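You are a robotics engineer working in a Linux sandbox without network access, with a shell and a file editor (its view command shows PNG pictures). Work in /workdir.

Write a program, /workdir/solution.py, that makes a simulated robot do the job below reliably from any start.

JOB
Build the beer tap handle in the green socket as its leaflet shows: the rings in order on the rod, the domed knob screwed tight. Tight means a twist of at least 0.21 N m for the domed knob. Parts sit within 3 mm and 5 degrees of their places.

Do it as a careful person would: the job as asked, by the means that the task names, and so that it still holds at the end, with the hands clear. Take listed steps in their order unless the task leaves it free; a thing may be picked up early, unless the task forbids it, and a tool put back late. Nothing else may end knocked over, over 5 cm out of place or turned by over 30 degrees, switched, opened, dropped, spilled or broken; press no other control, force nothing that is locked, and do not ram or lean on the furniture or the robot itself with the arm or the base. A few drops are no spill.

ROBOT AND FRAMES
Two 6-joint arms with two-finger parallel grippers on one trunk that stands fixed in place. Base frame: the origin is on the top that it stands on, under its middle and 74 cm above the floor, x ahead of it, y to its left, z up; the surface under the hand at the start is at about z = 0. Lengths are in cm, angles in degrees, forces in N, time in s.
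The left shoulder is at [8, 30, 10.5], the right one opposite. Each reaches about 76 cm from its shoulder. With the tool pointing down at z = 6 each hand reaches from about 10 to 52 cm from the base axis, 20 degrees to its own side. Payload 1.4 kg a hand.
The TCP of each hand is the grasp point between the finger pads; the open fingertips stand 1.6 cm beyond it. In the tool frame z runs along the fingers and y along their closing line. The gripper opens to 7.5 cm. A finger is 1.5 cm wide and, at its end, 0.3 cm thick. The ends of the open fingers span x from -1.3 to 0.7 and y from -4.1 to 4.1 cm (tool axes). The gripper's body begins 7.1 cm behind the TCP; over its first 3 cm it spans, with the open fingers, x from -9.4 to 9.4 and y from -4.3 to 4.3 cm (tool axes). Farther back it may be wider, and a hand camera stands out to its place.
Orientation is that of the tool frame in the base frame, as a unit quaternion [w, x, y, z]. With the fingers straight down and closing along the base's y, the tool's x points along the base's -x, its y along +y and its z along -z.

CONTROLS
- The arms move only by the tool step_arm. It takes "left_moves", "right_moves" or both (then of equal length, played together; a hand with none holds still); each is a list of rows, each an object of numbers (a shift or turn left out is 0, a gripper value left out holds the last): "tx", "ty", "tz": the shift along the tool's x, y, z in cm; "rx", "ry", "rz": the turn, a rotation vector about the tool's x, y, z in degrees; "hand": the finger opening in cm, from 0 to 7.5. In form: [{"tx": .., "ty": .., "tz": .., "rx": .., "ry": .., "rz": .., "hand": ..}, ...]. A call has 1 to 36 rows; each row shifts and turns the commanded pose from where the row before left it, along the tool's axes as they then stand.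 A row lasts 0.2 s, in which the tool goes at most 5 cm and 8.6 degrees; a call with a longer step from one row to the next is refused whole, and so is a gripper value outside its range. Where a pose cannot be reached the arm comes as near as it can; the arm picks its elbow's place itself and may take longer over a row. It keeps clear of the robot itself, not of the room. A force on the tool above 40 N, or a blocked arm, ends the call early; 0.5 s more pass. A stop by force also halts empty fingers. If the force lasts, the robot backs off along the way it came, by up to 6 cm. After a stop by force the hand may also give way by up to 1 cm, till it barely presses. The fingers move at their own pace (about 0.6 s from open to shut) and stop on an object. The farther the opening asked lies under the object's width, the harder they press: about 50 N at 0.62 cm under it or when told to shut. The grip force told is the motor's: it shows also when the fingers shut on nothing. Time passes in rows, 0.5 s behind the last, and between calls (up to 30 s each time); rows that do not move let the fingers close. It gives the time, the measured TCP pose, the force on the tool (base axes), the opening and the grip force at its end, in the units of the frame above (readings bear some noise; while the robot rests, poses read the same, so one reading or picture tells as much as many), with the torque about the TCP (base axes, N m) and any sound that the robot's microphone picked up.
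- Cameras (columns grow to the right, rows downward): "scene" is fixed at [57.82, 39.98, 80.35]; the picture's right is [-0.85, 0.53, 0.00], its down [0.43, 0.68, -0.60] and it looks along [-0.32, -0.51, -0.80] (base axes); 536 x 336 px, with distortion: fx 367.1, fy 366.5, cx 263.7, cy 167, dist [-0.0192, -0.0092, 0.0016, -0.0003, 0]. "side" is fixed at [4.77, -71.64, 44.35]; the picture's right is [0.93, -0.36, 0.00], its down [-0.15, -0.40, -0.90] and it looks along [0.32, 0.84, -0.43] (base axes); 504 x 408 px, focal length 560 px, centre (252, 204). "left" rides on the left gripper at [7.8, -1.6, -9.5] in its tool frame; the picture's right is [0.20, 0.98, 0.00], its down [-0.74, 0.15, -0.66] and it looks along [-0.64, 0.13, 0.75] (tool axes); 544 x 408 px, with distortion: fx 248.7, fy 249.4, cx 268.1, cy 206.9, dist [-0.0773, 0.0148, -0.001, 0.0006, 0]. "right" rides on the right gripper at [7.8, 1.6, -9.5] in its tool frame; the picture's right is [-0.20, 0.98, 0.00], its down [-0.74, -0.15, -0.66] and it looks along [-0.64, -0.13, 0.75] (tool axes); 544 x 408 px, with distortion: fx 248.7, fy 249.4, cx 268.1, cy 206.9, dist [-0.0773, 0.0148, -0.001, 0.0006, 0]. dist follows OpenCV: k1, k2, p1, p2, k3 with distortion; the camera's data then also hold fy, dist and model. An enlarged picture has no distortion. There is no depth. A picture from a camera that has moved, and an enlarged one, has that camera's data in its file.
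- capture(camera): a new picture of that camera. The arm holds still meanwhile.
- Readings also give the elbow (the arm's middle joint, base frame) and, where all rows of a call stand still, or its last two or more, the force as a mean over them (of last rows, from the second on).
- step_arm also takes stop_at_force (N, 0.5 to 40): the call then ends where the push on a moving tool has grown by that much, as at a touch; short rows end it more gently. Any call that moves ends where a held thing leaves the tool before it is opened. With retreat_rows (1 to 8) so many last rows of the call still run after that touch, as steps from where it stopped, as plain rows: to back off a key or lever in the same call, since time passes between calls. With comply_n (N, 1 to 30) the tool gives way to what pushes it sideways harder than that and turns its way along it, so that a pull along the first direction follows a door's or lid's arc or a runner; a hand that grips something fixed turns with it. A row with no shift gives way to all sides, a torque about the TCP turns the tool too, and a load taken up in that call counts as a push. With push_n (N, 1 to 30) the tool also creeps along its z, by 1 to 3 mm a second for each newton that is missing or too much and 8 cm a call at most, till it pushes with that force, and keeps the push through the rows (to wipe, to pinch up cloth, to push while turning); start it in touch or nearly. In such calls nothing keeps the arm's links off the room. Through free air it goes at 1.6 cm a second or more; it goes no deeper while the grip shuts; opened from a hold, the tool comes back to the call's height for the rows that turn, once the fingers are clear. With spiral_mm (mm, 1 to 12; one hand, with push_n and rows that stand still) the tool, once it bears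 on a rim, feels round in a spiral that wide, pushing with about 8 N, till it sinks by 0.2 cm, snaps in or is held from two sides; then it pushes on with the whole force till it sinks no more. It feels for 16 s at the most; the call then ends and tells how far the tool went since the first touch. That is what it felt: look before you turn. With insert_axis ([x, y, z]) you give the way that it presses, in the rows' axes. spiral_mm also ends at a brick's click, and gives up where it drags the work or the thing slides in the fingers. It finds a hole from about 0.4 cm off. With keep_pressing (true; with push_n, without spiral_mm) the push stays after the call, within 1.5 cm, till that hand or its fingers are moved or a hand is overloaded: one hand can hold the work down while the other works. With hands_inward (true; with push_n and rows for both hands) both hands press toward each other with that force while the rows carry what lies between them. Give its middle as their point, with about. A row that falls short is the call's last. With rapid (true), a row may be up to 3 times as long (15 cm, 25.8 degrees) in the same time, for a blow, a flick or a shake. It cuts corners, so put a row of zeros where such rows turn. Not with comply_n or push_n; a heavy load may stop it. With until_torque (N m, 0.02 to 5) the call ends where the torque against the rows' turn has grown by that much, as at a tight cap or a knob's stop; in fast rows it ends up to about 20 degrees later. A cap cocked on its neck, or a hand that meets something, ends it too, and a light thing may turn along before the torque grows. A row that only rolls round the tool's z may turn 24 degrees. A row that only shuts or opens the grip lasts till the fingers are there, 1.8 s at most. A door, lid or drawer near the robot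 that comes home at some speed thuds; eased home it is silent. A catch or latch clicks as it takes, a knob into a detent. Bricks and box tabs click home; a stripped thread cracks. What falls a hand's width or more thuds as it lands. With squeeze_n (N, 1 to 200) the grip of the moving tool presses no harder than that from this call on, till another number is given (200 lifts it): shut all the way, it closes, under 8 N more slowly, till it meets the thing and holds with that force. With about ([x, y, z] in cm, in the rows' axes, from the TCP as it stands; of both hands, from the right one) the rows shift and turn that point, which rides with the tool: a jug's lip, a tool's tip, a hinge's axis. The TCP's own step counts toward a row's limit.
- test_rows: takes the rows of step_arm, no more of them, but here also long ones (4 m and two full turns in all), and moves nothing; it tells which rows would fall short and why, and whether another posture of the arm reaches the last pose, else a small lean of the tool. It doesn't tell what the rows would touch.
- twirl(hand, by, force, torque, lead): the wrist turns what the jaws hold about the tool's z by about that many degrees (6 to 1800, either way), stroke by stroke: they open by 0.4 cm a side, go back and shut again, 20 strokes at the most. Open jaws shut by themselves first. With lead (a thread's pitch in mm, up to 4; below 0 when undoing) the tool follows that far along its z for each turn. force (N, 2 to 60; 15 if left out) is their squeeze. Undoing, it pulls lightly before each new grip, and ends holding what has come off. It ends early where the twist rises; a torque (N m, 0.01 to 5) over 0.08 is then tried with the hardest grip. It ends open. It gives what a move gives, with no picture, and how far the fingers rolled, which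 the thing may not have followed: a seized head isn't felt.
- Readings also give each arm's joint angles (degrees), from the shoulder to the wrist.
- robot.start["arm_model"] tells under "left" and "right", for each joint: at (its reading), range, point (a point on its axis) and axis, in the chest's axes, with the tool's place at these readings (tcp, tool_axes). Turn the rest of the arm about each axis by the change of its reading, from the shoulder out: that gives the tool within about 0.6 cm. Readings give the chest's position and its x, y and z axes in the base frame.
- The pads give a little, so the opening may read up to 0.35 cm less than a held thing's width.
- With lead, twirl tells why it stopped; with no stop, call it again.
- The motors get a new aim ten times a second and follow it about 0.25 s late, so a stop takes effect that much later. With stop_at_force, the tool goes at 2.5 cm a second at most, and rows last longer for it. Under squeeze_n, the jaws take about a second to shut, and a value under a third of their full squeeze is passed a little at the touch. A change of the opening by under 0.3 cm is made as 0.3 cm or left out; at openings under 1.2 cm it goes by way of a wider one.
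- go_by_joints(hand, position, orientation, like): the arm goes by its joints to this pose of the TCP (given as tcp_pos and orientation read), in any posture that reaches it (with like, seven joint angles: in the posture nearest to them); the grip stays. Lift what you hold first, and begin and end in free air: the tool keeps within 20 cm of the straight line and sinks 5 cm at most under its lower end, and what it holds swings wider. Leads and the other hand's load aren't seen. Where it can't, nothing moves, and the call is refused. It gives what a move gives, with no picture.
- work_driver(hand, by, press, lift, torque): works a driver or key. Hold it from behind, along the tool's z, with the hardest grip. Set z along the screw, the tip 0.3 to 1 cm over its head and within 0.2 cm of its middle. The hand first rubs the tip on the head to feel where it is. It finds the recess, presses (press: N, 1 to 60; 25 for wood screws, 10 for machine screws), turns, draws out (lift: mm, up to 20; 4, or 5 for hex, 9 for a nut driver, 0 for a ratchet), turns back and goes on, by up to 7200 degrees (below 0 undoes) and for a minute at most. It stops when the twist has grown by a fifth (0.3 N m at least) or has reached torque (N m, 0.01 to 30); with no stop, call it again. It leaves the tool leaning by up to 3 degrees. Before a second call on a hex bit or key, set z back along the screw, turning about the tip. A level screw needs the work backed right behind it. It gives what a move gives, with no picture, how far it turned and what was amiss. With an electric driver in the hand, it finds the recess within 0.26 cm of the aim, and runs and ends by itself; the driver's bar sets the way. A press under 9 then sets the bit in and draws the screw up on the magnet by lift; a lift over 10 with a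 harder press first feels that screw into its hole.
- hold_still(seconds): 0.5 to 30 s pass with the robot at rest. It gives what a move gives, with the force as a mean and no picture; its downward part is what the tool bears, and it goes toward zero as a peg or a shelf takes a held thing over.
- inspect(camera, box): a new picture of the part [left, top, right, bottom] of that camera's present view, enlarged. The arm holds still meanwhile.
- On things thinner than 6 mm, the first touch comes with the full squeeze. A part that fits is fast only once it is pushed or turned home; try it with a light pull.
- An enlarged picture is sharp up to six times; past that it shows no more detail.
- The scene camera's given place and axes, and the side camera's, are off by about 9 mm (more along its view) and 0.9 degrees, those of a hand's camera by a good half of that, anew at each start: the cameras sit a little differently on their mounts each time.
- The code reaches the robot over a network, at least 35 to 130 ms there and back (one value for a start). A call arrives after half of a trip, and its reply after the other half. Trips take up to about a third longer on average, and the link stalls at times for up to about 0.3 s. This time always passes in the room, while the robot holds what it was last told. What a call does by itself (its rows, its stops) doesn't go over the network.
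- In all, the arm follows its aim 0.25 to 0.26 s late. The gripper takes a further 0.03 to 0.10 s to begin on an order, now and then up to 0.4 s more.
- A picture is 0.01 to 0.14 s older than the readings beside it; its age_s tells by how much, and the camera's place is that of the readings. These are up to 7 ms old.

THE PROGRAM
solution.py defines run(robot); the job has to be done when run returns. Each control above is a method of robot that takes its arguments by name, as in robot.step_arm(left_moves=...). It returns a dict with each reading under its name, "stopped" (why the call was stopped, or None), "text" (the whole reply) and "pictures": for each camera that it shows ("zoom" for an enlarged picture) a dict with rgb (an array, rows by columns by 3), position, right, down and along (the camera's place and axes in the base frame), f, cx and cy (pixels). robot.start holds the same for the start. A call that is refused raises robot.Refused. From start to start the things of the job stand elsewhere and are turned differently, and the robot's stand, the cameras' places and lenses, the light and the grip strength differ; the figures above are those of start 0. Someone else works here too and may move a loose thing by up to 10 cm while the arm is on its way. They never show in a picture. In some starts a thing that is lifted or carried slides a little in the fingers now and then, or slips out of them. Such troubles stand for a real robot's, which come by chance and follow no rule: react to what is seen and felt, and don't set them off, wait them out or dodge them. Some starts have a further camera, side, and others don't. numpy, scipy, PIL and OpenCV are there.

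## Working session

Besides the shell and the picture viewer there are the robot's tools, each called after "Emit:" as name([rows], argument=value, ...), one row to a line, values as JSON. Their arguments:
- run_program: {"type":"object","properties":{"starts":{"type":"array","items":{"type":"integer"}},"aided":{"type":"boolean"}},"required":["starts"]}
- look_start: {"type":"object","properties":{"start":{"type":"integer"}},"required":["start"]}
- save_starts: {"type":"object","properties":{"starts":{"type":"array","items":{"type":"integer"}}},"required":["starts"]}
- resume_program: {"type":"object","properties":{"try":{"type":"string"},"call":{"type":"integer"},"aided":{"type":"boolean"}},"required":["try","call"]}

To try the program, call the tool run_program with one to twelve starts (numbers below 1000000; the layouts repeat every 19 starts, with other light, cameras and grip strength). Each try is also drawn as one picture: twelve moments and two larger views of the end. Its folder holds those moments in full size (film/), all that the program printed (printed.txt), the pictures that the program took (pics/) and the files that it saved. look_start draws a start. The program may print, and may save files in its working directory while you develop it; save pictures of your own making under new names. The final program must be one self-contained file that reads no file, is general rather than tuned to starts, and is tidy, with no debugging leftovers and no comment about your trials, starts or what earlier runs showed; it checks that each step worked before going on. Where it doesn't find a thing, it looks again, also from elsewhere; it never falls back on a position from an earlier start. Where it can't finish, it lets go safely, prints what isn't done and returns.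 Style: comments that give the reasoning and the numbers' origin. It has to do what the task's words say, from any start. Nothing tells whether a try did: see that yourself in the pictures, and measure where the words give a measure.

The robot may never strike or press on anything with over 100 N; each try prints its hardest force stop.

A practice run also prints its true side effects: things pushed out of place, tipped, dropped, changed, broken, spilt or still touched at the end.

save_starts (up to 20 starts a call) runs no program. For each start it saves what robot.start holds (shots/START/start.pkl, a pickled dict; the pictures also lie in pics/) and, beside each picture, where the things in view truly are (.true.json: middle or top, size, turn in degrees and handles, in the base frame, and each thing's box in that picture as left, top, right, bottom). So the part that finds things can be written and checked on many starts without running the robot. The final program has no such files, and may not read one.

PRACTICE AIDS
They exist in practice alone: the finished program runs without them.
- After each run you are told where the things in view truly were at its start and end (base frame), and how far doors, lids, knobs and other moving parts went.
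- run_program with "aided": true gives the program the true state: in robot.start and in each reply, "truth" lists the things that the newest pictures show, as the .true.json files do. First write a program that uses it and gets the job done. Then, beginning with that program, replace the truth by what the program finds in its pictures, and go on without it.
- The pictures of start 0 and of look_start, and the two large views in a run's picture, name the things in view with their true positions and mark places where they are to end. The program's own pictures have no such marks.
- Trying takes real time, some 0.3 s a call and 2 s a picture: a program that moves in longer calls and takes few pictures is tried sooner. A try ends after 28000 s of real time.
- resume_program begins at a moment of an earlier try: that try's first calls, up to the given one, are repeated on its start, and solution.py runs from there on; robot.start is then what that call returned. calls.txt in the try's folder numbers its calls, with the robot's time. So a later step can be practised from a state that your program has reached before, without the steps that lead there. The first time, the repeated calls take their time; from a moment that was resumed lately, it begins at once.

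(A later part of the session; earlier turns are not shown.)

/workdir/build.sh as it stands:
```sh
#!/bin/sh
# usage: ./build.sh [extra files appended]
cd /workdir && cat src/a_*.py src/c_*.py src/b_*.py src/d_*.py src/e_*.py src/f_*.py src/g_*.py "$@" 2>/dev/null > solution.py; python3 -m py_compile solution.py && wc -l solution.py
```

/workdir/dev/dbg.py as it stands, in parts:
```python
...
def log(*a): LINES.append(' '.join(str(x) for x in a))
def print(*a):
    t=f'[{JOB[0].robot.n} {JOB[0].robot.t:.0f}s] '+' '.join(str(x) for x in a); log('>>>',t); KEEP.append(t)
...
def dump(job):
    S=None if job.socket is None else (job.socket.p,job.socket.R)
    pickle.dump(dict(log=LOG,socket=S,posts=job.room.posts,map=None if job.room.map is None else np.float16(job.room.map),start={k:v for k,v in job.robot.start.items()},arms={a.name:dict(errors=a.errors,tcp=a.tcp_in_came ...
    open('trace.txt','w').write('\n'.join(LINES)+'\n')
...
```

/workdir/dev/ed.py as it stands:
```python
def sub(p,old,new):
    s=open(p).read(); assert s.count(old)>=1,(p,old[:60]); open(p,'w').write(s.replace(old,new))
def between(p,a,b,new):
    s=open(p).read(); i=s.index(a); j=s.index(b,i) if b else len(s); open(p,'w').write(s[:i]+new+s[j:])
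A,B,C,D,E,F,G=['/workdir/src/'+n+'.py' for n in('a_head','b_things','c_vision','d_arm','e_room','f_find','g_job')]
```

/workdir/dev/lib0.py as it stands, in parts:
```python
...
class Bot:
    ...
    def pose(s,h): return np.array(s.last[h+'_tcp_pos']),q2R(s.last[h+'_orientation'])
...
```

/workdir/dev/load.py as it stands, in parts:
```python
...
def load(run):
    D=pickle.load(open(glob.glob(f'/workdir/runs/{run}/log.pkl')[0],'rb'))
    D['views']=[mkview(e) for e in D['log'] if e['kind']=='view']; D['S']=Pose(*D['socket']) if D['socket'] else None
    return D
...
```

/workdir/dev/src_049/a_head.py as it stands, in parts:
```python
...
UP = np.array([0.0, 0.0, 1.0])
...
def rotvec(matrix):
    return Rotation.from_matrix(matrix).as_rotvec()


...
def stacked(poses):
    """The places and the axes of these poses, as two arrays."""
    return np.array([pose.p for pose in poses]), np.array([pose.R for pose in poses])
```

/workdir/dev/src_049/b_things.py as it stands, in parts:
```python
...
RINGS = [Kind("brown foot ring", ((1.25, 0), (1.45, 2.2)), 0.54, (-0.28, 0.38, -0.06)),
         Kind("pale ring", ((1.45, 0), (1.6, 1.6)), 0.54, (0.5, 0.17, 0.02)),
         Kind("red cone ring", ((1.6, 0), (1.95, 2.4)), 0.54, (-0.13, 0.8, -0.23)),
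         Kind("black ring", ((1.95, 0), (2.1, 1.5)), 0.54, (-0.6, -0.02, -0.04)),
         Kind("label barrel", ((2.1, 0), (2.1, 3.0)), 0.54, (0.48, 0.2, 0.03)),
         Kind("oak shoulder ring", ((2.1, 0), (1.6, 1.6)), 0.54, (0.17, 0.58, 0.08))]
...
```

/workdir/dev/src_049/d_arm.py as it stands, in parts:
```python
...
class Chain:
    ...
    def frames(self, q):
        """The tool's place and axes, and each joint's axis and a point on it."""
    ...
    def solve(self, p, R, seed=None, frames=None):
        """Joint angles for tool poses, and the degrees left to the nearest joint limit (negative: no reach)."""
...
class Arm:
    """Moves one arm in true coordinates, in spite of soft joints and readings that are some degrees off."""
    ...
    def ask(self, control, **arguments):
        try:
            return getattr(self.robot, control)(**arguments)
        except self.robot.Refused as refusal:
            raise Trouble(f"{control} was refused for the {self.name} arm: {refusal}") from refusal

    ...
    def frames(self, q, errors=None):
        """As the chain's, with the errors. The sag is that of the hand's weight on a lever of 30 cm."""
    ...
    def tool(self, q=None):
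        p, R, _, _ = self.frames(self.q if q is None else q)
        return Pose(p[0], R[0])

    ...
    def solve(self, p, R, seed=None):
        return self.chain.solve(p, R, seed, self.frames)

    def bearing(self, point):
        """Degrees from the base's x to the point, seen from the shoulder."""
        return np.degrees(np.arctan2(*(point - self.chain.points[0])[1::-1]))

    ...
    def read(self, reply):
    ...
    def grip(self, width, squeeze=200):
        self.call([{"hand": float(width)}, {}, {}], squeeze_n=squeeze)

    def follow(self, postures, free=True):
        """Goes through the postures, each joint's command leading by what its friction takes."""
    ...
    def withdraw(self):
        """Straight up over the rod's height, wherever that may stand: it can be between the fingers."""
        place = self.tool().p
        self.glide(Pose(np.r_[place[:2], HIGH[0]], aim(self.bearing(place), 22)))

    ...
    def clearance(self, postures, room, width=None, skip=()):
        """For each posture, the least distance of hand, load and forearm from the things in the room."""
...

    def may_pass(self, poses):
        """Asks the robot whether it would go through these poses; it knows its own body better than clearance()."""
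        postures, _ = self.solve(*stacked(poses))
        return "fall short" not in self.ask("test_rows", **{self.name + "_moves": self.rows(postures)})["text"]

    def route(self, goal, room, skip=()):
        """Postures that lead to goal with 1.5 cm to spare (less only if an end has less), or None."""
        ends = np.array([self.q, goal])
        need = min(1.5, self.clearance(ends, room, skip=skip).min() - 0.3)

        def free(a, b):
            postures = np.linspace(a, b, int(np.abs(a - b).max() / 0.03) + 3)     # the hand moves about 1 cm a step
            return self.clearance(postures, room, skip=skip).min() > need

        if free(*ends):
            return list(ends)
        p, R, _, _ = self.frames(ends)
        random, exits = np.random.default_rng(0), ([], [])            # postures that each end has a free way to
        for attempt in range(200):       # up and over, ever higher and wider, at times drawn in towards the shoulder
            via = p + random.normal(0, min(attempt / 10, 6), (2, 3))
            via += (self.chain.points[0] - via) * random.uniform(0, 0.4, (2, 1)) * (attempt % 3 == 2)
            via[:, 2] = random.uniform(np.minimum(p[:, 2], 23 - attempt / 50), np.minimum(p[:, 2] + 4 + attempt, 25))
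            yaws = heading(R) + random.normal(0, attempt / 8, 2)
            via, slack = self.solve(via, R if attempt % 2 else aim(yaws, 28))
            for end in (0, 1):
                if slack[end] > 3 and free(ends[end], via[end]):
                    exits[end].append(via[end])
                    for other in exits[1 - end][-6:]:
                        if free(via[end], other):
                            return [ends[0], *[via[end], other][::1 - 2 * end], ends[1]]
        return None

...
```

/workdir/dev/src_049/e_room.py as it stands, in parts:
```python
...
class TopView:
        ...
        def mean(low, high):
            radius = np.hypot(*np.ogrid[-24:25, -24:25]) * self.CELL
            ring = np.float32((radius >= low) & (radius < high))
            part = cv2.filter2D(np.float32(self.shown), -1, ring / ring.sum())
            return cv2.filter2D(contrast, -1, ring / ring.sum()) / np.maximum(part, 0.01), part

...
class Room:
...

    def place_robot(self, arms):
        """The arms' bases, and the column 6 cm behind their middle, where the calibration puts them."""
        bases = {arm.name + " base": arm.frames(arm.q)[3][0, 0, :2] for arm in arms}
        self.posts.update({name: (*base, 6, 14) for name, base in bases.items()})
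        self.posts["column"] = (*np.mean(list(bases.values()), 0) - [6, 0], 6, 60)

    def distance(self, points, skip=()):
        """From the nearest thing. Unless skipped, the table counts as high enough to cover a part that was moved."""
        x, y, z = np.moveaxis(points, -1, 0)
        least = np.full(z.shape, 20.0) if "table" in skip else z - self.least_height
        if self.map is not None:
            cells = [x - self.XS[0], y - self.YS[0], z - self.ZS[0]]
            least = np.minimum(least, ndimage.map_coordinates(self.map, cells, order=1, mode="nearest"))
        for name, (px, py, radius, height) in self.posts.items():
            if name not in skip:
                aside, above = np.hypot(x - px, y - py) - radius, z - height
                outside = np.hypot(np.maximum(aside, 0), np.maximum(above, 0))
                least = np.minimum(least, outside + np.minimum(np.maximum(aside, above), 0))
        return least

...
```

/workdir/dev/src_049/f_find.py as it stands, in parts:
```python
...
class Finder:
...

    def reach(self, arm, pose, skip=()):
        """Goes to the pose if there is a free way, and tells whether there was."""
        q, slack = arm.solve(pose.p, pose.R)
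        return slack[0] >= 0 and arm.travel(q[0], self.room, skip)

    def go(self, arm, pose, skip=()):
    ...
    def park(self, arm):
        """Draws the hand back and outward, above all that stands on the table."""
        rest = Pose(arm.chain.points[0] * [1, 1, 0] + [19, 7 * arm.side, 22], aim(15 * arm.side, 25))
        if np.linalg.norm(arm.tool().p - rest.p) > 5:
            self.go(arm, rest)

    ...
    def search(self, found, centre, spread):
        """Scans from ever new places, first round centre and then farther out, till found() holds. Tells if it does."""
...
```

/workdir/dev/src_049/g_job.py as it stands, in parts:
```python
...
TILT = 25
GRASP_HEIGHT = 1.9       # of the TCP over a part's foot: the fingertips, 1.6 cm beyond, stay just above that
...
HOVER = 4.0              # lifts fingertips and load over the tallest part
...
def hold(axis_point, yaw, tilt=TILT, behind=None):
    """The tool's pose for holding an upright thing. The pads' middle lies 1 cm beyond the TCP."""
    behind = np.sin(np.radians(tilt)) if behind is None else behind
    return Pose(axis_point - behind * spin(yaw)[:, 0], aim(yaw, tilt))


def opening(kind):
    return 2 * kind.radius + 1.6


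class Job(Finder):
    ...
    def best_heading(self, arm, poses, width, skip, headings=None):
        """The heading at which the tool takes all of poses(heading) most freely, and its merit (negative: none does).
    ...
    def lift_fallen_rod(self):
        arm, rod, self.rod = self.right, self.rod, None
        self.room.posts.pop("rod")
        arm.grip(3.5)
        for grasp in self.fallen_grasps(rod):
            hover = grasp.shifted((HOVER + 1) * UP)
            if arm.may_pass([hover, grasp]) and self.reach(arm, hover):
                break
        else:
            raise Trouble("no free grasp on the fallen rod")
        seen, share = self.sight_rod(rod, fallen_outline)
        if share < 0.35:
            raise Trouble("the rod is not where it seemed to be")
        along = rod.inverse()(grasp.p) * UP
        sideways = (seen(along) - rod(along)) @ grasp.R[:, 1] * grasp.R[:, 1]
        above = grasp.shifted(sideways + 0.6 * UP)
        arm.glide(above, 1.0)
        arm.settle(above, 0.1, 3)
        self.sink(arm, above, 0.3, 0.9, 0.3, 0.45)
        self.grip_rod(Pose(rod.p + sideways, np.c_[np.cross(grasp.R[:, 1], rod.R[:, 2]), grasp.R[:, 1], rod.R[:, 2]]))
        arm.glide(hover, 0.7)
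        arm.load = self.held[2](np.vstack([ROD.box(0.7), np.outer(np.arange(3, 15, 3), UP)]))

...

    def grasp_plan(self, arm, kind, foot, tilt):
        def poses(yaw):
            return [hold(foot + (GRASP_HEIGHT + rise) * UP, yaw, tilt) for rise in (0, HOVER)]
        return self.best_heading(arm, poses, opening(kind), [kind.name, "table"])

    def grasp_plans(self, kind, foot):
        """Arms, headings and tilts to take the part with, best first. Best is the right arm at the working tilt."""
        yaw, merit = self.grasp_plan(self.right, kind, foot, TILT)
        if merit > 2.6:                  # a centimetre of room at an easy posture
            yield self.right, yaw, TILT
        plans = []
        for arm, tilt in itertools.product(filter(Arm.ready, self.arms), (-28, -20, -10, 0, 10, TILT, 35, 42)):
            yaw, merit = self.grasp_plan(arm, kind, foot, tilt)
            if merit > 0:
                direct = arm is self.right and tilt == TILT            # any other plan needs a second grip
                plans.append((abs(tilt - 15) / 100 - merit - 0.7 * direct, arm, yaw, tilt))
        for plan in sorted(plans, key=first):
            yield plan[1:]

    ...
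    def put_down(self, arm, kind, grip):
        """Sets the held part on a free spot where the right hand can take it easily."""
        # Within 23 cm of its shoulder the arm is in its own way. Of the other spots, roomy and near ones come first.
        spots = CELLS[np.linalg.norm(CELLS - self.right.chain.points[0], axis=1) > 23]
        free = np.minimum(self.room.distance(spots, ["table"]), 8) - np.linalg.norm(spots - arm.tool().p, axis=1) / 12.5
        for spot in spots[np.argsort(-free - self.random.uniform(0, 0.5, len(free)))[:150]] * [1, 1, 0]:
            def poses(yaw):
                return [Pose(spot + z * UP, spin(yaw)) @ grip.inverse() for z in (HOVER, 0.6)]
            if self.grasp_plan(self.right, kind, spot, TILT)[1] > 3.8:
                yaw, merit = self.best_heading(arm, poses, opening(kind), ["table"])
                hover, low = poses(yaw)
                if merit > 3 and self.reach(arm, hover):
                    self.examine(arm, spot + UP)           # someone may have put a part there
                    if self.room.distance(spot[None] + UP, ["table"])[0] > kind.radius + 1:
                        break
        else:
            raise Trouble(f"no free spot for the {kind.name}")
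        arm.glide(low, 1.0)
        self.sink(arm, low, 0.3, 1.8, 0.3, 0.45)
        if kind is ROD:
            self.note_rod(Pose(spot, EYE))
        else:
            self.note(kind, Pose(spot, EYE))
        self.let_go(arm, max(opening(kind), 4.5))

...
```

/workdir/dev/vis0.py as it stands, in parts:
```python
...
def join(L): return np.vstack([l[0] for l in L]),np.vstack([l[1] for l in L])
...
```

```bash
cd /workdir; cat > /tmp/e5.py <<'EOF'
exec(open('/workdir/dev/ed.py').read())
between(E,'''    def place_robot(self, arms):''','''    def distance(''','''    def place_robot(self, arms):
        """The arms' bases, and the trunk 6 cm behind their middle, where the calibration puts them.

        The trunk is a round foot, a narrower clamp and a pole that leans back; the sizes are from pictures.
        """
        bases = {arm.name + " base": arm.frames(arm.q)[3][0, 0, :2] for arm in arms}
        self.posts.update({name: (*base, 6, 14) for name, base in bases.items()})
        x, y = np.mean(list(bases.values()), 0) - [6, 0]
        self.posts.update(trunk=(x, y, 5.2, 5), clamp=(x, y, 4.5, 11), pole=(x - 2.5, y, 5, 60))

''')
between(D,'''    def may_pass(self, poses):''','''    def route(self''','''    def may_pass(self, postures):
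        """Asks the robot whether it would go through these postures; it knows its own body better than clearance()."""
        rows = self.rows(postures + self.bias)
        return "fall short" not in self.ask("test_rows", **{self.name + "_moves": rows})["text"]

''')
sub(D,'''    def route(self, goal, room, skip=()):
        """Postures that lead to goal with 1.5 cm to spare (less only if an end has less), or None."""''',
'''    def ways(self, goal, room, skip=()):
        """Lists of postures that lead to goal with 1.5 cm to spare (less only if an end has less)."""''')
sub(D,'''            return list(ends)
''','''            yield list(ends)
''')
between(D,'''                            return [ends[0], *[via[end], other]''',None,'''                            yield [ends[0], *[via[end], other][::1 - 2 * end], ends[1]]
                            break

    def steps(self, way):
        """The way's postures row by row. A row may have 5 cm and 8.6 degrees."""
        postures = []
        for a, b in zip(way[:-1], way[1:]):
            p, R, _, _ = self.frames(np.linspace(a, b, 21))
            shift = 20 * np.linalg.norm(np.diff(p, axis=0), axis=1).max()
            turn = 20 * np.degrees(np.linalg.norm(rotvec(R[:-1].transpose(0, 2, 1) @ R[1:]), axis=1).max())
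            part = np.linspace(0, 1, int(max(shift / 3, turn / 5.5)) + 3)[1:, None]
            part -= 0.04 * np.sin(2 * np.pi * part)        # softer at both ends, a quarter faster between
            postures += list(a + part * (b - a))
        return np.array(postures)

    def travel(self, goal, room, skip=(), onward=()):
        """Goes to the posture round the things in the room, if the postures onward can follow. Tells whether it did."""
        for way in itertools.islice(self.ways(goal, room, skip), 3):
            postures = self.steps(way)
            if self.may_pass(np.vstack([postures[::-(len(postures) // 32 + 1)][::-1], *onward])):     # 36 rows at most
                self.follow(postures)
                return True
        return False
''')
sub(F,'''    def reach(self, arm, pose, skip=()):
        """Goes to the pose if there is a free way, and tells whether there was."""
        q, slack = arm.solve(pose.p, pose.R)
        return slack[0] >= 0 and arm.travel(q[0], self.room, skip)
''','''    def reach(self, arm, pose, skip=(), onward=()):
        """Goes to the pose if there is a free way and the poses onward are in reach, and tells whether it did."""
        q, slack = arm.solve(*stacked([pose, *onward]))
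        return slack.min() >= 0 and arm.travel(q[0], self.room, skip, q[1:])
''')
sub(G,'''arm.may_pass([hover, grasp]) and self.reach(arm, hover)''','''self.reach(arm, hover, onward=[grasp])''')
sub(G,'''if merit > 3 and self.reach(arm, hover):''','''if merit > 3 and self.reach(arm, hover, onward=[low]):''')
EOF
python3 /tmp/e5.py; python3 final.py; sed -n '/def ways/,$p' src/d_arm.py
cat >> dev/dbg.py <<'EOF'
_may=Arm.may_pass
def may_pass(self,postures):
    t=self.ask('test_rows',**{self.name+'_moves':self.rows(postures+self.bias)})['text']
    if 'fall short' in t: log('REFUSED',self.robot.n,len(postures),self.tool(postures[-1]).p,t[:230])
    return 'fall short' not in t
Arm.may_pass=may_pass
EOF
cat > dev/exp19.py <<'EOF'

import pickle
def run(robot):
    j=Job(robot); j.room.least_height=2.4
    k=RINGS[-1]; out=[]
    for a in j.arms: a.withdraw(); j.park(a); a.grip(opening(k))
    Arm.follow=lambda *a,**k:None
    xs=np.arange(4,21,1.5); out.append('      '+' '.join('%6.1f'%x for x in xs))
    for y in np.r_[np.arange(-45,-9,3),np.arange(-9,10,1.5)]:
        row=[]
        for x in xs:
            f=np.array([x,y,0.])
            if j.room.distance(f[None]+UP,['table'])[0]<2.1: row.append('     #'); continue
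            for n,(arm,yaw,tilt) in enumerate(j.grasp_plans(k,f)):
                hover, grasp = (hold(f + (GRASP_HEIGHT + rise) * UP, yaw, tilt) for rise in (HOVER, 0))
                if j.reach(arm,hover,onward=[grasp]): row.append('%6s'%('*'*min(n,2)+arm.name[0]+str(tilt))); break
            else: row.append('     .')
        out.append('%5.1f '%y+' '.join(row))
    print('\n'.join(out))
EOF
./build.sh dev/exp19.py
```

```text
1900 lines
    def ways(self, goal, room, skip=()):
        """Lists of postures that lead to goal with 1.5 cm to spare (less only if an end has less)."""
        ends = np.array([self.q, goal])
        need = min(1.5, self.clearance(ends, room, skip=skip).min() - 0.3)

        def free(a, b):
            postures = np.linspace(a, b, int(np.abs(a - b).max() / 0.03) + 3)     # the hand moves about 1 cm a step
            return self.clearance(postures, room, skip=skip).min() > need

        if free(*ends):
            yield list(ends)
        p, R, _, _ = self.frames(ends)
        random, exits = np.random.default_rng(0), ([], [])            # postures that each end has a free way to
        for attempt in range(200):       # up and over, ever higher and wider, at times drawn in towards the shoulder
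            via = p + random.normal(0, min(attempt / 10, 6), (2, 3))
            via += (self.chain.points[0] - via) * random.uniform(0, 0.4, (2, 1)) * (attempt % 3 == 2)
            via[:, 2] = random.uniform(np.minimum(p[:, 2], 23 - attempt / 50), np.minimum(p[:, 2] + 4 + attempt, 25))
            yaws = heading(R) + random.normal(0, attempt / 8, 2)
            via, slack = self.solve(via, R if attempt % 2 else aim(yaws, 28))
            for end in (0, 1):
                if slack[end] > 3 and free(ends[end], via[end]):
                    exits[end].append(via[end])
                    for other in exits[1 - end][-6:]:
                        if free(via[end], other):
                            yield [ends[0], *[via[end], other][::1 - 2 * end], ends[1]]
                            break

    def steps(self, way):
        """The way's postures row by row. A row may have 5 cm and 8.6 degrees."""
        postures = []
        for a, b in zip(way[:-1], way[1:]):
            p, R, _, _ = self.frames(np.linspace(a, b, 21))
            shift = 20 * np.linalg.norm(np.diff(p, axis=0), axis=1).max()
            turn = 20 * np.degrees(np.linalg.norm(rotvec(R[:-1].transpose(0, 2, 1) @ R[1:]), axis=1).max())
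            part = np.linspace(0, 1, int(max(shift / 3, turn / 5.5)) + 3)[1:, None]
            part -= 0.04 * np.sin(2 * np.pi * part)        # softer at both ends, a quarter faster between
            postures += list(a + part * (b - a))
        return np.array(postures)

    def travel(self, goal, room, skip=(), onward=()):
        """Goes to the posture round the things in the room, if the postures onward can follow. Tells whether it did."""
        for way in itertools.islice(self.ways(goal, room, skip), 3):
            postures = self.steps(way)
            if self.may_pass(np.vstack([postures[::-(len(postures) // 32 + 1)][::-1], *onward])):     # 36 rows at most
                self.follow(postures)
                return True
        return False
1934 solution.py
```

Emit:
run_program(starts=[0], aided=true)

```text
start 0: the program ran to its end; ended at 28 s after 210 calls; force stops 0; side effects: none; picture: runs/053_start0/film.png
truly, at the start (base frame, cm): core rod middle [43.0, -17.0, 8.6], turned -70.0 degrees; brown foot ring middle [47.5, 15.1, 1.1], turned -168.0 degrees; pale ring middle [30.0, -23.8, 0.8], turned 115.0 degrees; red cone ring middle [34.4, -16.8, 1.2], turned 39.0 degrees; black ring middle [37.5, 13.4, 0.8], turned 108.0 degrees; label barrel middle [45.2, 6.8, 1.5], turned 135.0 degrees; oak shoulder ring middle [33.5, 5.3, 0.8], turned -136.0 degrees; domed knob middle [46.0, 20.6, 1.6], turned -18.0 degrees; wide green sleeve middle [41.5, 29.0, 3.8], turned 90.0 degrees; red sleeve middle [34.5, 38.0, 3.8], turned 90.0 degrees; worn sleeve middle [37.5, 51.0, 6.2], turned 90.0 degrees; pale slat middle [21.9, -40.6, 2.3], turned 0.0 degrees; handle peg middle [39.0, -53.3, 3.2], turned -90.0 degrees; pale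 slat middle [21.9, -44.8, 2.3], turned 0.0 degrees; pale slat middle [21.9, -49.0, 2.3], turned 0.0 degrees; leaflet middle [60.4, -9.3, 13.3], turned -91.0 degrees
truly, at the end (base frame, cm): core rod middle [43.0, -17.0, 8.6], turned -70.0 degrees; brown foot ring middle [47.5, 15.1, 1.1], turned -168.0 degrees; pale ring middle [30.0, -23.8, 0.8], turned 115.0 degrees; red cone ring middle [34.4, -16.8, 1.2], turned 39.0 degrees; black ring middle [37.5, 13.4, 0.8], turned 108.0 degrees; label barrel middle [45.2, 6.8, 1.5], turned 135.0 degrees; oak shoulder ring middle [33.5, 5.3, 0.8], turned -136.0 degrees; domed knob middle [46.0, 20.6, 1.6], turned -18.0 degrees; pale slat middle [21.9, -40.6, 2.3], turned 0.0 degrees; red sleeve middle [34.5, 38.0, 3.8], turned 90.0 degrees; pale slat middle [21.9, -44.8, 2.3], turned 0.0 degrees; pale slat middle [21.9, -49.0, 2.3], turned 0.0 degrees; worn sleeve middle [37.5, 51.0, 6.2], turned 90.0 degrees; pale slat middle [21.9, -53.2, 2.3], turned 0.0 degrees; wide green sleeve middle [41.5, 29.0, 3.8], turned 90.0 degrees; handle peg middle [39.0, -53.3, 3.2], turned -90.0 degrees
         4.0    5.5    7.0    8.5   10.0   11.5   13.0   14.5   16.0   17.5   19.0   20.5
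-45.0      .      .      .      .      .    r25    r25    r25    r25    r25    r25    r25
-42.0      .      .      .      .      .      .      .    r25    r25    r25    r25    r25
-39.0      .      .      .      .      .      .      .      .    r25    r25    r25    r25
-36.0      #      #      #      #      #      .      .      .      .      .    r25    r25
-33.0      #      #      #      #      #      #      #      .      .      .    r25    r25
-30.0      #      #      #      #      #      #      #      .      .      .      .    r25
-27.0      #      #      #      #      #      #      #      .      .      .    r25    r25
-24.0      #      #      #      #      #      .      .      .      .      .    r25    r25
-21.0      .      .      .      .      .      .      .      .    r25    r25    r25    r25
-18.0      .      .      .      .      .      .      .      .    r25    r25    r25    r25
-15.0      .      .      .      .      .    r25    r25    r25    r25    r25    r25    r25
-12.0    r25    r25    r25    r25    r25    r25    r25    r25    r25    r25    r25    r25
 -9.0      .      .    r25    r25    r25    r25    r25    r25    r25    r25    r25    r25
 -7.5      .      .      .    r25    r25    r25    r25    r25    r25    r25    r25    r25
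 -6.0      #      .      .      .    r25    r25    r25    r25    r25    r25    r25    r25
 -4.5      #      #      .      .    r25    r25    r25    r25    r25    r25    r25    r25
 -3.0      #      #      .      .      .    r25    r25    r25    r25    r25    r25    r25
 -1.5      #      #      #      .      .    r25    r25    r25    r25    r25    r25    r25
  0.0      #      #      #      .      .    r25    r25    r25    r25    r25    r25    r25
  1.5      #      #      #      .      .    r25    r25    r25    r25    r25    r25    r25
  3.0      #      #      .      .      .    r25    r25    r25    r25    r25    r25    r25
  4.5      #      #      .      .    r25    r25    r25    r25    r25    r25    r25    r25
  6.0      #      .      .      .    r25    r25    r25    r25    r25    r25    r25    r25
  7.5      .      .      .    r25    r25    r25    r25    r25    r25    r25    r25    r25
  9.0      .      .    r25    r25    r25    r25    r25    r25    r25    r25    r25    r25
```

```bash
cd /workdir; sed -i 's/    Arm.follow=lambda \*a,\*\*k:None/    Arm.follow=lambda *a,**k:None; Arm.ready=lambda s:True/' dev/exp19.py; sed -i 's/np.arange(4,21,1.5)/np.arange(5.5,19,1.5)/' dev/exp19.py; ./build.sh dev/exp19.py
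```

```text
1934 solution.py
```

Emit:
run_program(starts=[0], aided=true)

```text
start 0: the program ran to its end; ended at 74 s after 485 calls; force stops 0; side effects: none; picture: runs/054_start0/film.png
truly, at the start (base frame, cm): core rod middle [43.0, -17.0, 8.6], turned -70.0 degrees; brown foot ring middle [47.5, 15.1, 1.1], turned -168.0 degrees; pale ring middle [30.0, -23.8, 0.8], turned 115.0 degrees; red cone ring middle [34.4, -16.8, 1.2], turned 39.0 degrees; black ring middle [37.5, 13.4, 0.8], turned 108.0 degrees; label barrel middle [45.2, 6.8, 1.5], turned 135.0 degrees; oak shoulder ring middle [33.5, 5.3, 0.8], turned -136.0 degrees; domed knob middle [46.0, 20.6, 1.6], turned -18.0 degrees; wide green sleeve middle [41.5, 29.0, 3.8], turned 90.0 degrees; red sleeve middle [34.5, 38.0, 3.8], turned 90.0 degrees; worn sleeve middle [37.5, 51.0, 6.2], turned 90.0 degrees; pale slat middle [21.9, -40.6, 2.3], turned 0.0 degrees; handle peg middle [39.0, -53.3, 3.2], turned -90.0 degrees; pale slat middle [21.9, -44.8, 2.3], turned 0.0 degrees; pale slat middle [21.9, -49.0, 2.3], turned 0.0 degrees; leaflet middle [60.4, -9.3, 13.3], turned -91.0 degrees
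truly, at the end (base frame, cm): core rod middle [43.0, -17.0, 8.6], turned -70.0 degrees; brown foot ring middle [47.5, 15.1, 1.1], turned -168.0 degrees; pale ring middle [30.0, -23.8, 0.8], turned 115.0 degrees; red cone ring middle [34.4, -16.8, 1.2], turned 39.0 degrees; black ring middle [37.5, 13.4, 0.8], turned 108.0 degrees; label barrel middle [45.2, 6.8, 1.5], turned 135.0 degrees; oak shoulder ring middle [33.5, 5.3, 0.8], turned -136.0 degrees; domed knob middle [46.0, 20.6, 1.6], turned -18.0 degrees; pale slat middle [21.9, -40.6, 2.3], turned 0.0 degrees; red sleeve middle [34.5, 38.0, 3.8], turned 90.0 degrees; pale slat middle [21.9, -44.8, 2.3], turned 0.0 degrees; pale slat middle [21.9, -49.0, 2.3], turned 0.0 degrees; worn sleeve middle [37.5, 51.0, 6.2], turned 90.0 degrees; pale slat middle [21.9, -53.2, 2.3], turned 0.0 degrees; wide green sleeve middle [41.5, 29.0, 3.8], turned 90.0 degrees; handle peg middle [39.0, -53.3, 3.2], turned -90.0 degrees
         5.5    7.0    8.5   10.0   11.5   13.0   14.5   16.0   17.5
-45.0  **r10  **r10  **r10  **r10    r25    r25    r25    r25    r25
-42.0      .      .      .      . **r-20   **r0    r25    r25    r25
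-39.0      .      .      .      .      .      .  *r-10    r25    r25
-36.0      #      #      #      #      .      .  *r-28   r-10     r0
-33.0      #      #      #      #      #      #   r-10   r-20   r-10
-30.0      #      #      #      #      #      #      .   r-10   r-20
-27.0      #      #      #      #      #      #   r-10   r-10   r-10
-24.0      #      #      #      #      .  *r-10    l42    l42     r0
-21.0      .      .      .  *r-20  *r-10    l42    l42    r25    r25
-18.0      .    l42    l42    l35   *l42   *l42  **l25    r25    r25
-15.0  **r10  **r10  **r10  **l25    r25    r25    r25    r25    r25
-12.0    r25    r25    r25    r25    r25    r25    r25    r25    r25
 -9.0    r42    r25    r25    r25    r25    r25    r25    r25    r25
 -7.5    r42    r42    r25    r25    r25    r25    r25    r25    r25
 -6.0    r42    r42    r42    r25    r25    r25    r25    r25    r25
 -4.5      #    r42    r42    r25    r25    r25    r25    r25    r25
 -3.0      #    r42    r42    r42    r25    r25    r25    r25    r25
 -1.5      #      #    r42    r42    r25    r25    r25    r25    r25
  0.0      #      #   l-28    r42    r25    r25    r25    r25    r25
  1.5      #      #    l42    l42    r25    r25    r25    r25    r25
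  3.0      #    l42    l42    l42    r25    r25    r25    r25    r25
  4.5      #    l42    l42    r25    r25    r25    r25    r25    r25
  6.0    l42    l42    l42    r25    r25    r25    r25    r25    r25
  7.5    l42    l42    r25    r25    r25    r25    r25    r25    r25
  9.0    l42    r25    r25    r25    r25    r25    r25    r25    r25
```

```bash
cd /workdir; cat > dev/exp20.py <<'EOF'

import pickle
def run(robot):
    j=Job(robot); j.room.least_height=2.4
    k=RINGS[-1]; res=[]
    for a in j.arms: a.withdraw(); j.park(a); a.grip(opening(k))
    for foot in ([7,-21,0],[10,-39,0],[13,-39,0],[8.5,-42,0],[13,-36,0]):
      foot=np.array(foot,float)
      for arm in j.arms:
        for tilt in (-28,-20,-10,0,10,25,42):
            for yaw in arm.bearing(foot)+np.arange(-135,136,15):
                poses=[hold(foot+(GRASP_HEIGHT+r)*UP,yaw,tilt) for r in (HOVER,0)]
                q,s=arm.solve(*stacked(poses))
                c=arm.clearance(q,j.room,opening(k),['table']).min()
                if s.min()<3 or c<-0.5: continue
                way=np.vstack([np.linspace(arm.q,q[0],7)[1:],q[1:]])
                try: t=arm.ask('test_rows',**{arm.name+'_moves':arm.rows(way)})['text']
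                except Trouble as e: t=str(e)
                res.append((tuple(foot),arm.name[0]+str(tilt),yaw-arm.bearing(foot),q,c,t))
    pickle.dump(res,open('res.pkl','wb'))
EOF
./build.sh dev/exp20.py
```

```text
1935 solution.py
```

Emit:
run_program(starts=[0], aided=true)

```text
start 0: the program ran to its end; ended at 26 s after 150 calls; force stops 0; side effects: none; picture: runs/055_start0/film.png
truly, at the start (base frame, cm): core rod middle [43.0, -17.0, 8.6], turned -70.0 degrees; brown foot ring middle [47.5, 15.1, 1.1], turned -168.0 degrees; pale ring middle [30.0, -23.8, 0.8], turned 115.0 degrees; red cone ring middle [34.4, -16.8, 1.2], turned 39.0 degrees; black ring middle [37.5, 13.4, 0.8], turned 108.0 degrees; label barrel middle [45.2, 6.8, 1.5], turned 135.0 degrees; oak shoulder ring middle [33.5, 5.3, 0.8], turned -136.0 degrees; domed knob middle [46.0, 20.6, 1.6], turned -18.0 degrees; wide green sleeve middle [41.5, 29.0, 3.8], turned 90.0 degrees; red sleeve middle [34.5, 38.0, 3.8], turned 90.0 degrees; worn sleeve middle [37.5, 51.0, 6.2], turned 90.0 degrees; pale slat middle [21.9, -40.6, 2.3], turned 0.0 degrees; handle peg middle [39.0, -53.3, 3.2], turned -90.0 degrees; pale slat middle [21.9, -44.8, 2.3], turned 0.0 degrees; pale slat middle [21.9, -49.0, 2.3], turned 0.0 degrees; leaflet middle [60.4, -9.3, 13.3], turned -91.0 degrees
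truly, at the end (base frame, cm): core rod middle [43.0, -17.0, 8.6], turned -70.0 degrees; brown foot ring middle [47.5, 15.1, 1.1], turned -168.0 degrees; pale ring middle [30.0, -23.8, 0.8], turned 115.0 degrees; red cone ring middle [34.4, -16.8, 1.2], turned 39.0 degrees; black ring middle [37.5, 13.4, 0.8], turned 108.0 degrees; label barrel middle [45.2, 6.8, 1.5], turned 135.0 degrees; oak shoulder ring middle [33.5, 5.3, 0.8], turned -136.0 degrees; domed knob middle [46.0, 20.6, 1.6], turned -18.0 degrees; pale slat middle [21.9, -40.6, 2.3], turned 0.0 degrees; red sleeve middle [34.5, 38.0, 3.8], turned 90.0 degrees; pale slat middle [21.9, -44.8, 2.3], turned 0.0 degrees; pale slat middle [21.9, -49.0, 2.3], turned 0.0 degrees; worn sleeve middle [37.5, 51.0, 6.2], turned 90.0 degrees; pale slat middle [21.9, -53.2, 2.3], turned 0.0 degrees; wide green sleeve middle [41.5, 29.0, 3.8], turned 90.0 degrees; handle peg middle [39.0, -53.3, 3.2], turned -90.0 degrees
```

```bash
cd /workdir; python3 - <<'EOF'
import pickle,collections,re,glob
res=pickle.load(open(sorted(glob.glob('runs/05*_start0/res.pkl'))[-1],'rb'))
print(len(res))
def v(t):
    if 'fall short' not in t: return ''
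    rows=re.search(r'fall short: row ([\d, ]+)',t).group(1)
    m=re.search(r'short by ([\d.]+)',t)
    return ('x' if '7' in rows else 'p')+('J' if 'at its end' in t else 'B' if 'body' in t else '?')+(m.group(1) if m else '')
for f in dict.fromkeys(r[0] for r in res):
  print([float(x) for x in f])
  for tilt in dict.fromkeys(r[1] for r in res):
    l=' '.join('%d(%.1f)%s'%(round(y),c,v(t)) for ff,ti,y,q,c,t in res if ff==f and ti==tilt)
    if l: print('  ',tilt,l)
c=collections.Counter(re.sub(r'-?\d+\.?\d*','#',r[-1])[:200] for r in res)
for t,n in c.most_common(6): print(n,t)
EOF
```

```text
142
[7.0, -21.0, 0.0]
   r-28 -60(-0.0)xB3.5 -45(0.5)xB2.9 -30(-0.4)xB3.2
   r-20 -60(-0.1)xB3.7 -45(0.5)xB2.9 -30(-0.5)xB3.0
   r-10 -45(0.4)xB3.0
   r0 -45(-0.4)xB3.0
   l-28 105(-0.4)xB3.4 120(-0.3)xB3.0
   l42 -15(0.3)xB4.5 0(-0.1)xB5.4
[10.0, -39.0, 0.0]
   r-28 -75(0.0)xB0.8 -60(0.8)xB0.4 -45(1.2)xB2.9 -30(0.2)xB2.8 60(-0.2)xB0.9 75(0.0)xB1.7
   r-20 -60(0.6)xB2.9 -45(1.1)xB2.8 -30(-0.3)xB2.8
   r-10 -60(-0.1)xB2.6 -45(1.0)xB2.7
   r0 -45(0.2)xB2.4
[13.0, -39.0, 0.0]
   r-28 -105(-0.4)xB1.4 -90(0.3)xB1.3 -75(1.4)xB0.9 -60(2.3)xB0.6 -45(2.7)xB0.4 -30(1.3)xB3.5 -15(0.1) 0(-0.4) 45(-0.3) 60(1.1) 75(1.4) 90(0.3)xB3.4 105(-0.4)xB1.1
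   r-20 -90(0.1)xB1.2 -75(0.9)xB0.9 -60(2.0)xB0.6 -45(2.3)xB0.5 -30(0.8)xB3.4 45(-0.4)xB1.5 60(0.8) 75(0.9) 90(0.1)xB3.9
   r-10 -90(-0.1)xB1.0 -75(0.3)xB0.9 -60(1.2)xB0.6 -45(2.1)xB0.6 -30(-0.0)xB3.6 60(0.8) 75(0.3)xB3.9 90(-0.1)xB0.6
   r0 -90(-0.3)xB1.3 -75(-0.3)xB1.0 -60(0.4)xB0.5 -45(1.5)xB0.6 -30(-0.2)xB0.3 60(0.4)xB3.7 75(-0.3)xB0.8 90(-0.3)xB0.9
   r10 -90(-0.4)xB1.5 -60(-0.4)xB1.0 -45(-0.0)xB0.6 -30(-0.2)xB0.3 60(-0.4)xB1.1 90(-0.4)xB1.0
   r25 -90(-0.2)xB1.1 90(-0.2)xB0.7
[8.5, -42.0, 0.0]
   r-28 -105(0.4)xB0.5 -90(1.1)xB2.6 -75(2.2)xB2.4 -60(3.1)xB2.3 -45(3.3)xB2.0 -30(1.9)xB1.4 -15(0.7)xB0.3 0(0.2) 15(-0.1) 30(-0.3) 45(0.4)xB0.4 60(1.7)xB1.2 75(2.2)xB2.0 90(1.1)xB2.7 105(0.4)xB3.2
   r-20 -105(0.2)xB2.7 -90(0.9)xB2.6 -75(1.7)xB2.4 -60(2.8)xB2.3 -45(3.1)xB2.0 -30(1.5)xB1.3 -15(-0.1)xB0.3 45(0.1) 60(1.6)pB1.1 75(1.7)pB1.9 90(0.9)xB2.6 105(0.2)xB3.0
   r-10 -105(0.1)xB2.5 -90(0.7)xB2.6 -75(1.1)xB2.4 -60(2.0)xB2.4 -45(2.7)xB2.1 -30(0.6)xB1.3 45(-0.4)xB3.1 60(1.6)pB1.1 75(1.1)pB2.0 90(0.7)xB2.5 105(0.1)xB2.7
   r0 -105(0.1)xB2.5 -90(0.6)xB2.4 -75(0.6)xB2.4 -60(1.2)xB2.5 -45(2.3)xB2.2 -30(0.2)xB1.4 45(-0.4)xB3.5 60(1.2)xB1.1 75(0.6)xB1.9 90(0.6)xB2.5 105(0.1)xB2.6
   r10 -105(0.2)xB2.4 -90(0.5)xB2.5 -75(0.2)xB2.4 -60(0.4)xB2.5 -45(0.8)xB2.3 -30(0.2)xB1.4 45(-0.4)xB3.6 60(0.4)xB1.2 75(0.2)xB2.0 90(0.5)xB2.4 105(0.2)xB2.4
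   r25 -90(0.6)xB2.6 -75(-0.1)xB2.7 75(-0.1)xB2.0 90(0.6)xB2.2
[13.0, -36.0, 0.0]
   r-28 -60(0.1)xB1.4 -45(0.6)xB1.1 -30(-0.3)xB1.0
   r-20 -60(0.1)xB1.3 -45(0.6)xB1.2 -30(-0.4)xB0.9
   r-10 -45(0.5)xB1.2
   r0 -45(-0.3)xB1.2
84 right hand would fall short: row #, # (row #: the arm would meet the robot's body; short by # cm and # degrees; no clear posture reaches the last pose from here)
18 right hand would fall short: row #, # (row #: the arm would meet the robot's body; short by # cm and # degrees; no clear posture reaches the last pose from here; it does with the tool turned by [#, #,
12 every row is in reach
7 right hand would fall short: row # (row #: the arm would meet the robot's body; short by # cm and # degrees; no clear posture reaches the last pose from here; it does with the tool turned by [#, #, #]
6 right hand would fall short: row # (row #: the arm would meet the robot's body; short by # cm and # degrees; another posture of the arm reaches the last pose)
6 right hand would fall short: row #, # (row #: the arm would meet the robot's body; short by # cm and # degrees; another posture of the arm reaches the last pose)
```

```bash
cd /workdir; cat > /tmp/e6.py <<'EOF'
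exec(open('/workdir/dev/ed.py').read())
sub(G,'''    def grasp_plan(self, arm, kind, foot, tilt):''','''    def grasp_plan(self, arm, kind, foot, tilt, headings=None):''')
sub(G,'''        return self.best_heading(arm, poses, opening(kind), [kind.name, "table"])''','''        return self.best_heading(arm, poses, opening(kind), [kind.name, "table"], headings)''')
sub(G,'''        plans = []
        for arm, tilt in itertools.product(filter(Arm.ready, self.arms), (-28, -20, -10, 0, 10, TILT, 35, 42)):
            yaw, merit = self.grasp_plan(arm, kind, foot, tilt)
''','''        plans, tilts = [], (-28, -20, -10, 0, 10, TILT, 35, 42)        # beyond these, finger or camera meet the table
        for arm, tilt, side in itertools.product(filter(Arm.ready, self.arms), tilts, (-1, 1)):
            yaw, merit = self.grasp_plan(arm, kind, foot, tilt, arm.bearing(foot) + side * np.arange(0, 136, 5))
''')
EOF
python3 /tmp/e6.py; python3 final.py; ./build.sh dev/dbg.py
```

```text
1900 lines
1994 solution.py
```

Emit:
run_program(starts=[112,120,121,119], aided=true)

```text
start 112: the program ran to its end; ended at 710 s after 589 calls; force stops 0; side effects: none; picture: runs/056_start112/film.png
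truly, at the start (base frame, cm): core rod middle [28.0, -22.0, 8.6], turned -70.0 degrees; brown foot ring middle [18.6, -27.3, 1.1], turned 32.0 degrees; pale ring middle [18.8, -20.6, 0.8], turned 148.0 degrees; red cone ring middle [15.6, 8.6, 1.2], turned -76.0 degrees; black ring middle [27.9, -32.0, 0.8], turned -74.0 degrees; label barrel middle [17.8, 1.0, 1.5], turned -15.0 degrees; oak shoulder ring middle [11.9, -6.3, 0.8], turned -94.0 degrees; domed knob middle [25.8, 7.9, 1.6], turned 9.0 degrees; wide green sleeve middle [26.5, 24.0, 3.8], turned 90.0 degrees; red sleeve middle [19.5, 33.0, 3.8], turned 90.0 degrees; black thumb nut middle [22.5, 46.0, 12.5], turned -90.0 degrees; clamp washer middle [22.5, 46.0, 10.7], turned 90.0 degrees; worn sleeve middle [22.5, 46.0, 6.2], turned 90.0 degrees; leaflet middle [46.9, 46.0, 13.3], turned -90.0 degrees; leaflet middle [47.4, -13.5, 13.3], turned -90.0 degrees; pale slat middle [6.9, -45.6, 2.3], turned 0.0 degrees
truly, at the end (base frame, cm): core rod middle [22.5, -10.0, 9.2], turned -93.0 degrees; brown foot ring middle [22.5, -10.0, 5.1], turned -25.0 degrees; pale ring middle [22.5, -10.0, 7.0], turned 106.0 degrees; red cone ring middle [22.5, -10.0, 9.0], turned -103.0 degrees; black ring middle [22.5, -10.0, 10.9], turned -4.0 degrees; label barrel middle [22.5, -10.0, 13.2], turned -35.0 degrees; oak shoulder ring middle [22.5, -10.0, 15.5], turned -119.0 degrees; domed knob middle [22.5, -10.0, 17.9], turned -13.0 degrees; black thumb nut middle [22.5, 46.0, 12.5], turned -90.0 degrees; clamp washer middle [22.5, 46.0, 10.7], turned 90.0 degrees; red sleeve middle [19.5, 33.0, 3.8], turned 90.0 degrees; wide green sleeve middle [26.5, 24.0, 3.8], turned 90.0 degrees; handle peg middle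 [24.0, -58.3, 3.2], turned -90.0 degrees; pale slat middle [6.9, -45.6, 2.3], turned 0.0 degrees; leaflet middle [46.9, 46.0, 13.3], turned -90.0 degrees; pale slat middle [6.9, -49.8, 2.3], turned 0.0 degrees
[583 703s] The knob is tight: 0.37 N m, where 0.21 are asked.
[587 707s] The tap handle is built. cpu 16

start 120: the program ran to its end; ended at 799 s after 620 calls; force stops 0; side effects: none; picture: runs/056_start120/film.png
truly, at the start (base frame, cm): core rod middle [38.0, -22.0, 8.6], turned -70.0 degrees; brown foot ring middle [26.1, 5.8, 1.1], turned -169.0 degrees; pale ring middle [26.7, -28.9, 0.8], turned -130.0 degrees; red cone ring middle [40.0, 6.0, 1.2], turned -96.0 degrees; black ring middle [13.8, -23.0, 0.8], turned -142.0 degrees; label barrel middle [26.6, 13.2, 1.5], turned -22.0 degrees; oak shoulder ring middle [38.8, -3.6, 0.8], turned -115.0 degrees; domed knob middle [18.1, -10.3, 1.6], turned 63.0 degrees; wide green sleeve middle [36.5, 24.0, 3.8], turned 90.0 degrees; red sleeve middle [29.5, 33.0, 3.8], turned 90.0 degrees; clamp washer middle [32.5, 46.0, 10.7], turned 90.0 degrees; worn sleeve middle [32.5, 46.0, 6.2], turned 90.0 degrees; leaflet middle [57.3, -14.2, 13.3], turned -88.0 degrees; leaflet middle [56.9, 46.0, 13.3], turned -90.0 degrees; pale slat middle [16.9, -45.5, 2.3], turned 0.0 degrees; pale slat middle [16.9, -49.8, 2.3], turned 0.0 degrees
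truly, at the end (base frame, cm): core rod middle [32.5, -10.0, 9.2], turned -33.0 degrees; brown foot ring middle [32.5, -10.0, 5.1], turned 167.0 degrees; pale ring middle [32.5, -10.0, 7.0], turned -73.0 degrees; red cone ring middle [32.4, -10.0, 9.0], turned -109.0 degrees; black ring middle [32.5, -10.0, 10.9], turned -22.0 degrees; label barrel middle [32.5, -10.0, 13.2], turned -55.0 degrees; oak shoulder ring middle [32.5, -10.0, 15.5], turned -107.0 degrees; domed knob middle [32.5, -10.0, 17.9], turned 40.0 degrees; clamp washer middle [32.5, 46.0, 10.7], turned 90.0 degrees; red sleeve middle [29.5, 33.0, 3.8], turned 90.0 degrees; worn sleeve middle [32.5, 46.0, 6.2], turned 90.0 degrees; pale slat middle [16.9, -45.5, 2.3], turned 0.0 degrees; pale slat middle [16.9, -49.8, 2.3], turned 0.0 degrees; wide green sleeve middle [36.5, 24.0, 3.8], turned 90.0 degrees; pale slat middle [16.9, -54.0, 2.3], turned 0.0 degrees; pale slat middle [16.9, -58.2, 2.3], turned 0.0 degrees
[614 791s] The knob is tight: 0.40 N m, where 0.21 are asked.
[618 795s] The tap handle is built. cpu 15

start 121: the program ran to its end; ended at 743 s after 596 calls; force stops 0; side effects: none; picture: runs/056_start121/film.png
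truly, at the start (base frame, cm): core rod middle [33.0, -27.0, 8.6], turned -70.0 degrees; brown foot ring middle [37.2, -20.9, 1.1], turned -54.0 degrees; pale ring middle [15.4, -16.3, 0.8], turned -11.0 degrees; red cone ring middle [26.8, -1.0, 1.2], turned -152.0 degrees; black ring middle [36.6, -13.7, 0.8], turned 67.0 degrees; label barrel middle [29.3, -37.4, 1.5], turned -164.0 degrees; oak shoulder ring middle [16.6, -9.4, 0.8], turned 98.0 degrees; domed knob middle [24.8, 11.5, 1.6], turned -158.0 degrees; wide green sleeve middle [31.5, 19.0, 3.8], turned 90.0 degrees; leaflet middle [51.9, 41.0, 13.3], turned -90.0 degrees; black thumb nut middle [27.5, 41.0, 12.5], turned -90.0 degrees; clamp washer middle [27.5, 41.0, 10.7], turned 90.0 degrees; red sleeve middle [24.5, 28.0, 3.8], turned 90.0 degrees; worn sleeve middle [27.5, 41.0, 6.2], turned 90.0 degrees; leaflet middle [52.4, -16.0, 13.3], turned -88.0 degrees; pale slat middle [11.9, -50.6, 2.3], turned 0.0 degrees
truly, at the end (base frame, cm): core rod middle [27.5, -15.0, 9.2], turned -33.0 degrees; brown foot ring middle [27.5, -15.0, 5.1], turned -10.0 degrees; pale ring middle [27.5, -15.0, 7.0], turned -75.0 degrees; red cone ring middle [27.4, -15.0, 9.0], turned -174.0 degrees; black ring middle [27.5, -15.1, 10.9], turned 116.0 degrees; label barrel middle [27.5, -15.0, 13.2], turned -115.0 degrees; oak shoulder ring middle [27.5, -15.0, 15.5], turned 80.0 degrees; domed knob middle [27.5, -15.0, 17.9], turned 173.0 degrees; black thumb nut middle [27.5, 41.0, 12.5], turned -90.0 degrees; clamp washer middle [27.5, 41.0, 10.7], turned 90.0 degrees; worn sleeve middle [27.5, 41.0, 6.2], turned 90.0 degrees; red sleeve middle [24.5, 28.0, 3.8], turned 90.0 degrees; wide green sleeve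 middle [31.5, 19.0, 3.8], turned 90.0 degrees; pale slat middle [11.9, -50.6, 2.3], turned 0.0 degrees; pale slat middle [11.9, -54.8, 2.3], turned 0.0 degrees; handle peg middle [29.0, -63.3, 3.2], turned -90.0 degrees
[590 736s] The knob is tight: 0.43 N m, where 0.21 are asked.
[594 740s] The tap handle is built. cpu 17

start 119: the program ran to its end; ended at 784 s after 649 calls; force stops 0; side effects: none; picture: runs/056_start119/film.png
truly, at the start (base frame, cm): core rod middle [42.9, -26.6, 8.6], turned -74.0 degrees; brown foot ring middle [14.1, -23.7, 1.1], turned -120.0 degrees; pale ring middle [39.8, -34.9, 0.8], turned 119.0 degrees; red cone ring middle [47.6, -2.6, 1.2], turned 55.0 degrees; black ring middle [22.0, -20.2, 0.8], turned -109.0 degrees; label barrel middle [32.0, 0.5, 1.5], turned 171.0 degrees; oak shoulder ring middle [48.3, -29.1, 0.8], turned -97.0 degrees; domed knob middle [47.3, -17.3, 1.6], turned -35.0 degrees; red sleeve middle [34.5, 28.0, 3.8], turned 90.0 degrees; black thumb nut middle [37.5, 41.0, 12.5], turned -90.0 degrees; clamp washer middle [37.5, 41.0, 10.7], turned 90.0 degrees; worn sleeve middle [37.5, 41.0, 6.2], turned 90.0 degrees; wide green sleeve middle [41.5, 19.0, 3.8], turned 90.0 degrees; leaflet middle [61.9, 41.0, 13.3], turned -90.0 degrees; leaflet middle [62.4, -17.5, 13.3], turned -90.0 degrees; pale slat middle [21.9, -50.6, 2.3], turned 0.0 degrees
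truly, at the end (base frame, cm): core rod middle [37.5, -15.0, 9.2], turned -33.0 degrees; brown foot ring middle [37.5, -15.0, 5.1], turned -86.0 degrees; pale ring middle [37.5, -15.0, 7.0], turned 154.0 degrees; red cone ring middle [37.5, -15.0, 9.0], turned 55.0 degrees; black ring middle [37.5, -15.0, 10.9], turned -95.0 degrees; label barrel middle [37.5, -15.0, 13.2], turned 141.0 degrees; oak shoulder ring middle [37.5, -15.0, 15.5], turned -67.0 degrees; domed knob middle [37.5, -15.0, 17.9], turned -67.0 degrees; black thumb nut middle [37.5, 41.0, 12.5], turned -90.0 degrees; clamp washer middle [37.5, 41.0, 10.7], turned 90.0 degrees; worn sleeve middle [37.5, 41.0, 6.2], turned 90.0 degrees; red sleeve middle [34.5, 28.0, 3.8], turned 90.0 degrees; pale slat middle [21.9, -50.6, 2.3], turned 0.0 degrees; pale slat middle [21.9, -54.8, 2.3], turned 0.0 degrees; wide green sleeve middle [41.5, 19.0, 3.8], turned 90.0 degrees; pale slat middle [21.9, -59.0, 2.3], turned 0.0 degrees
[643 777s] The knob is tight: 0.38 N m, where 0.21 are asked.
[647 780s] The tap handle is built. cpu 17
```

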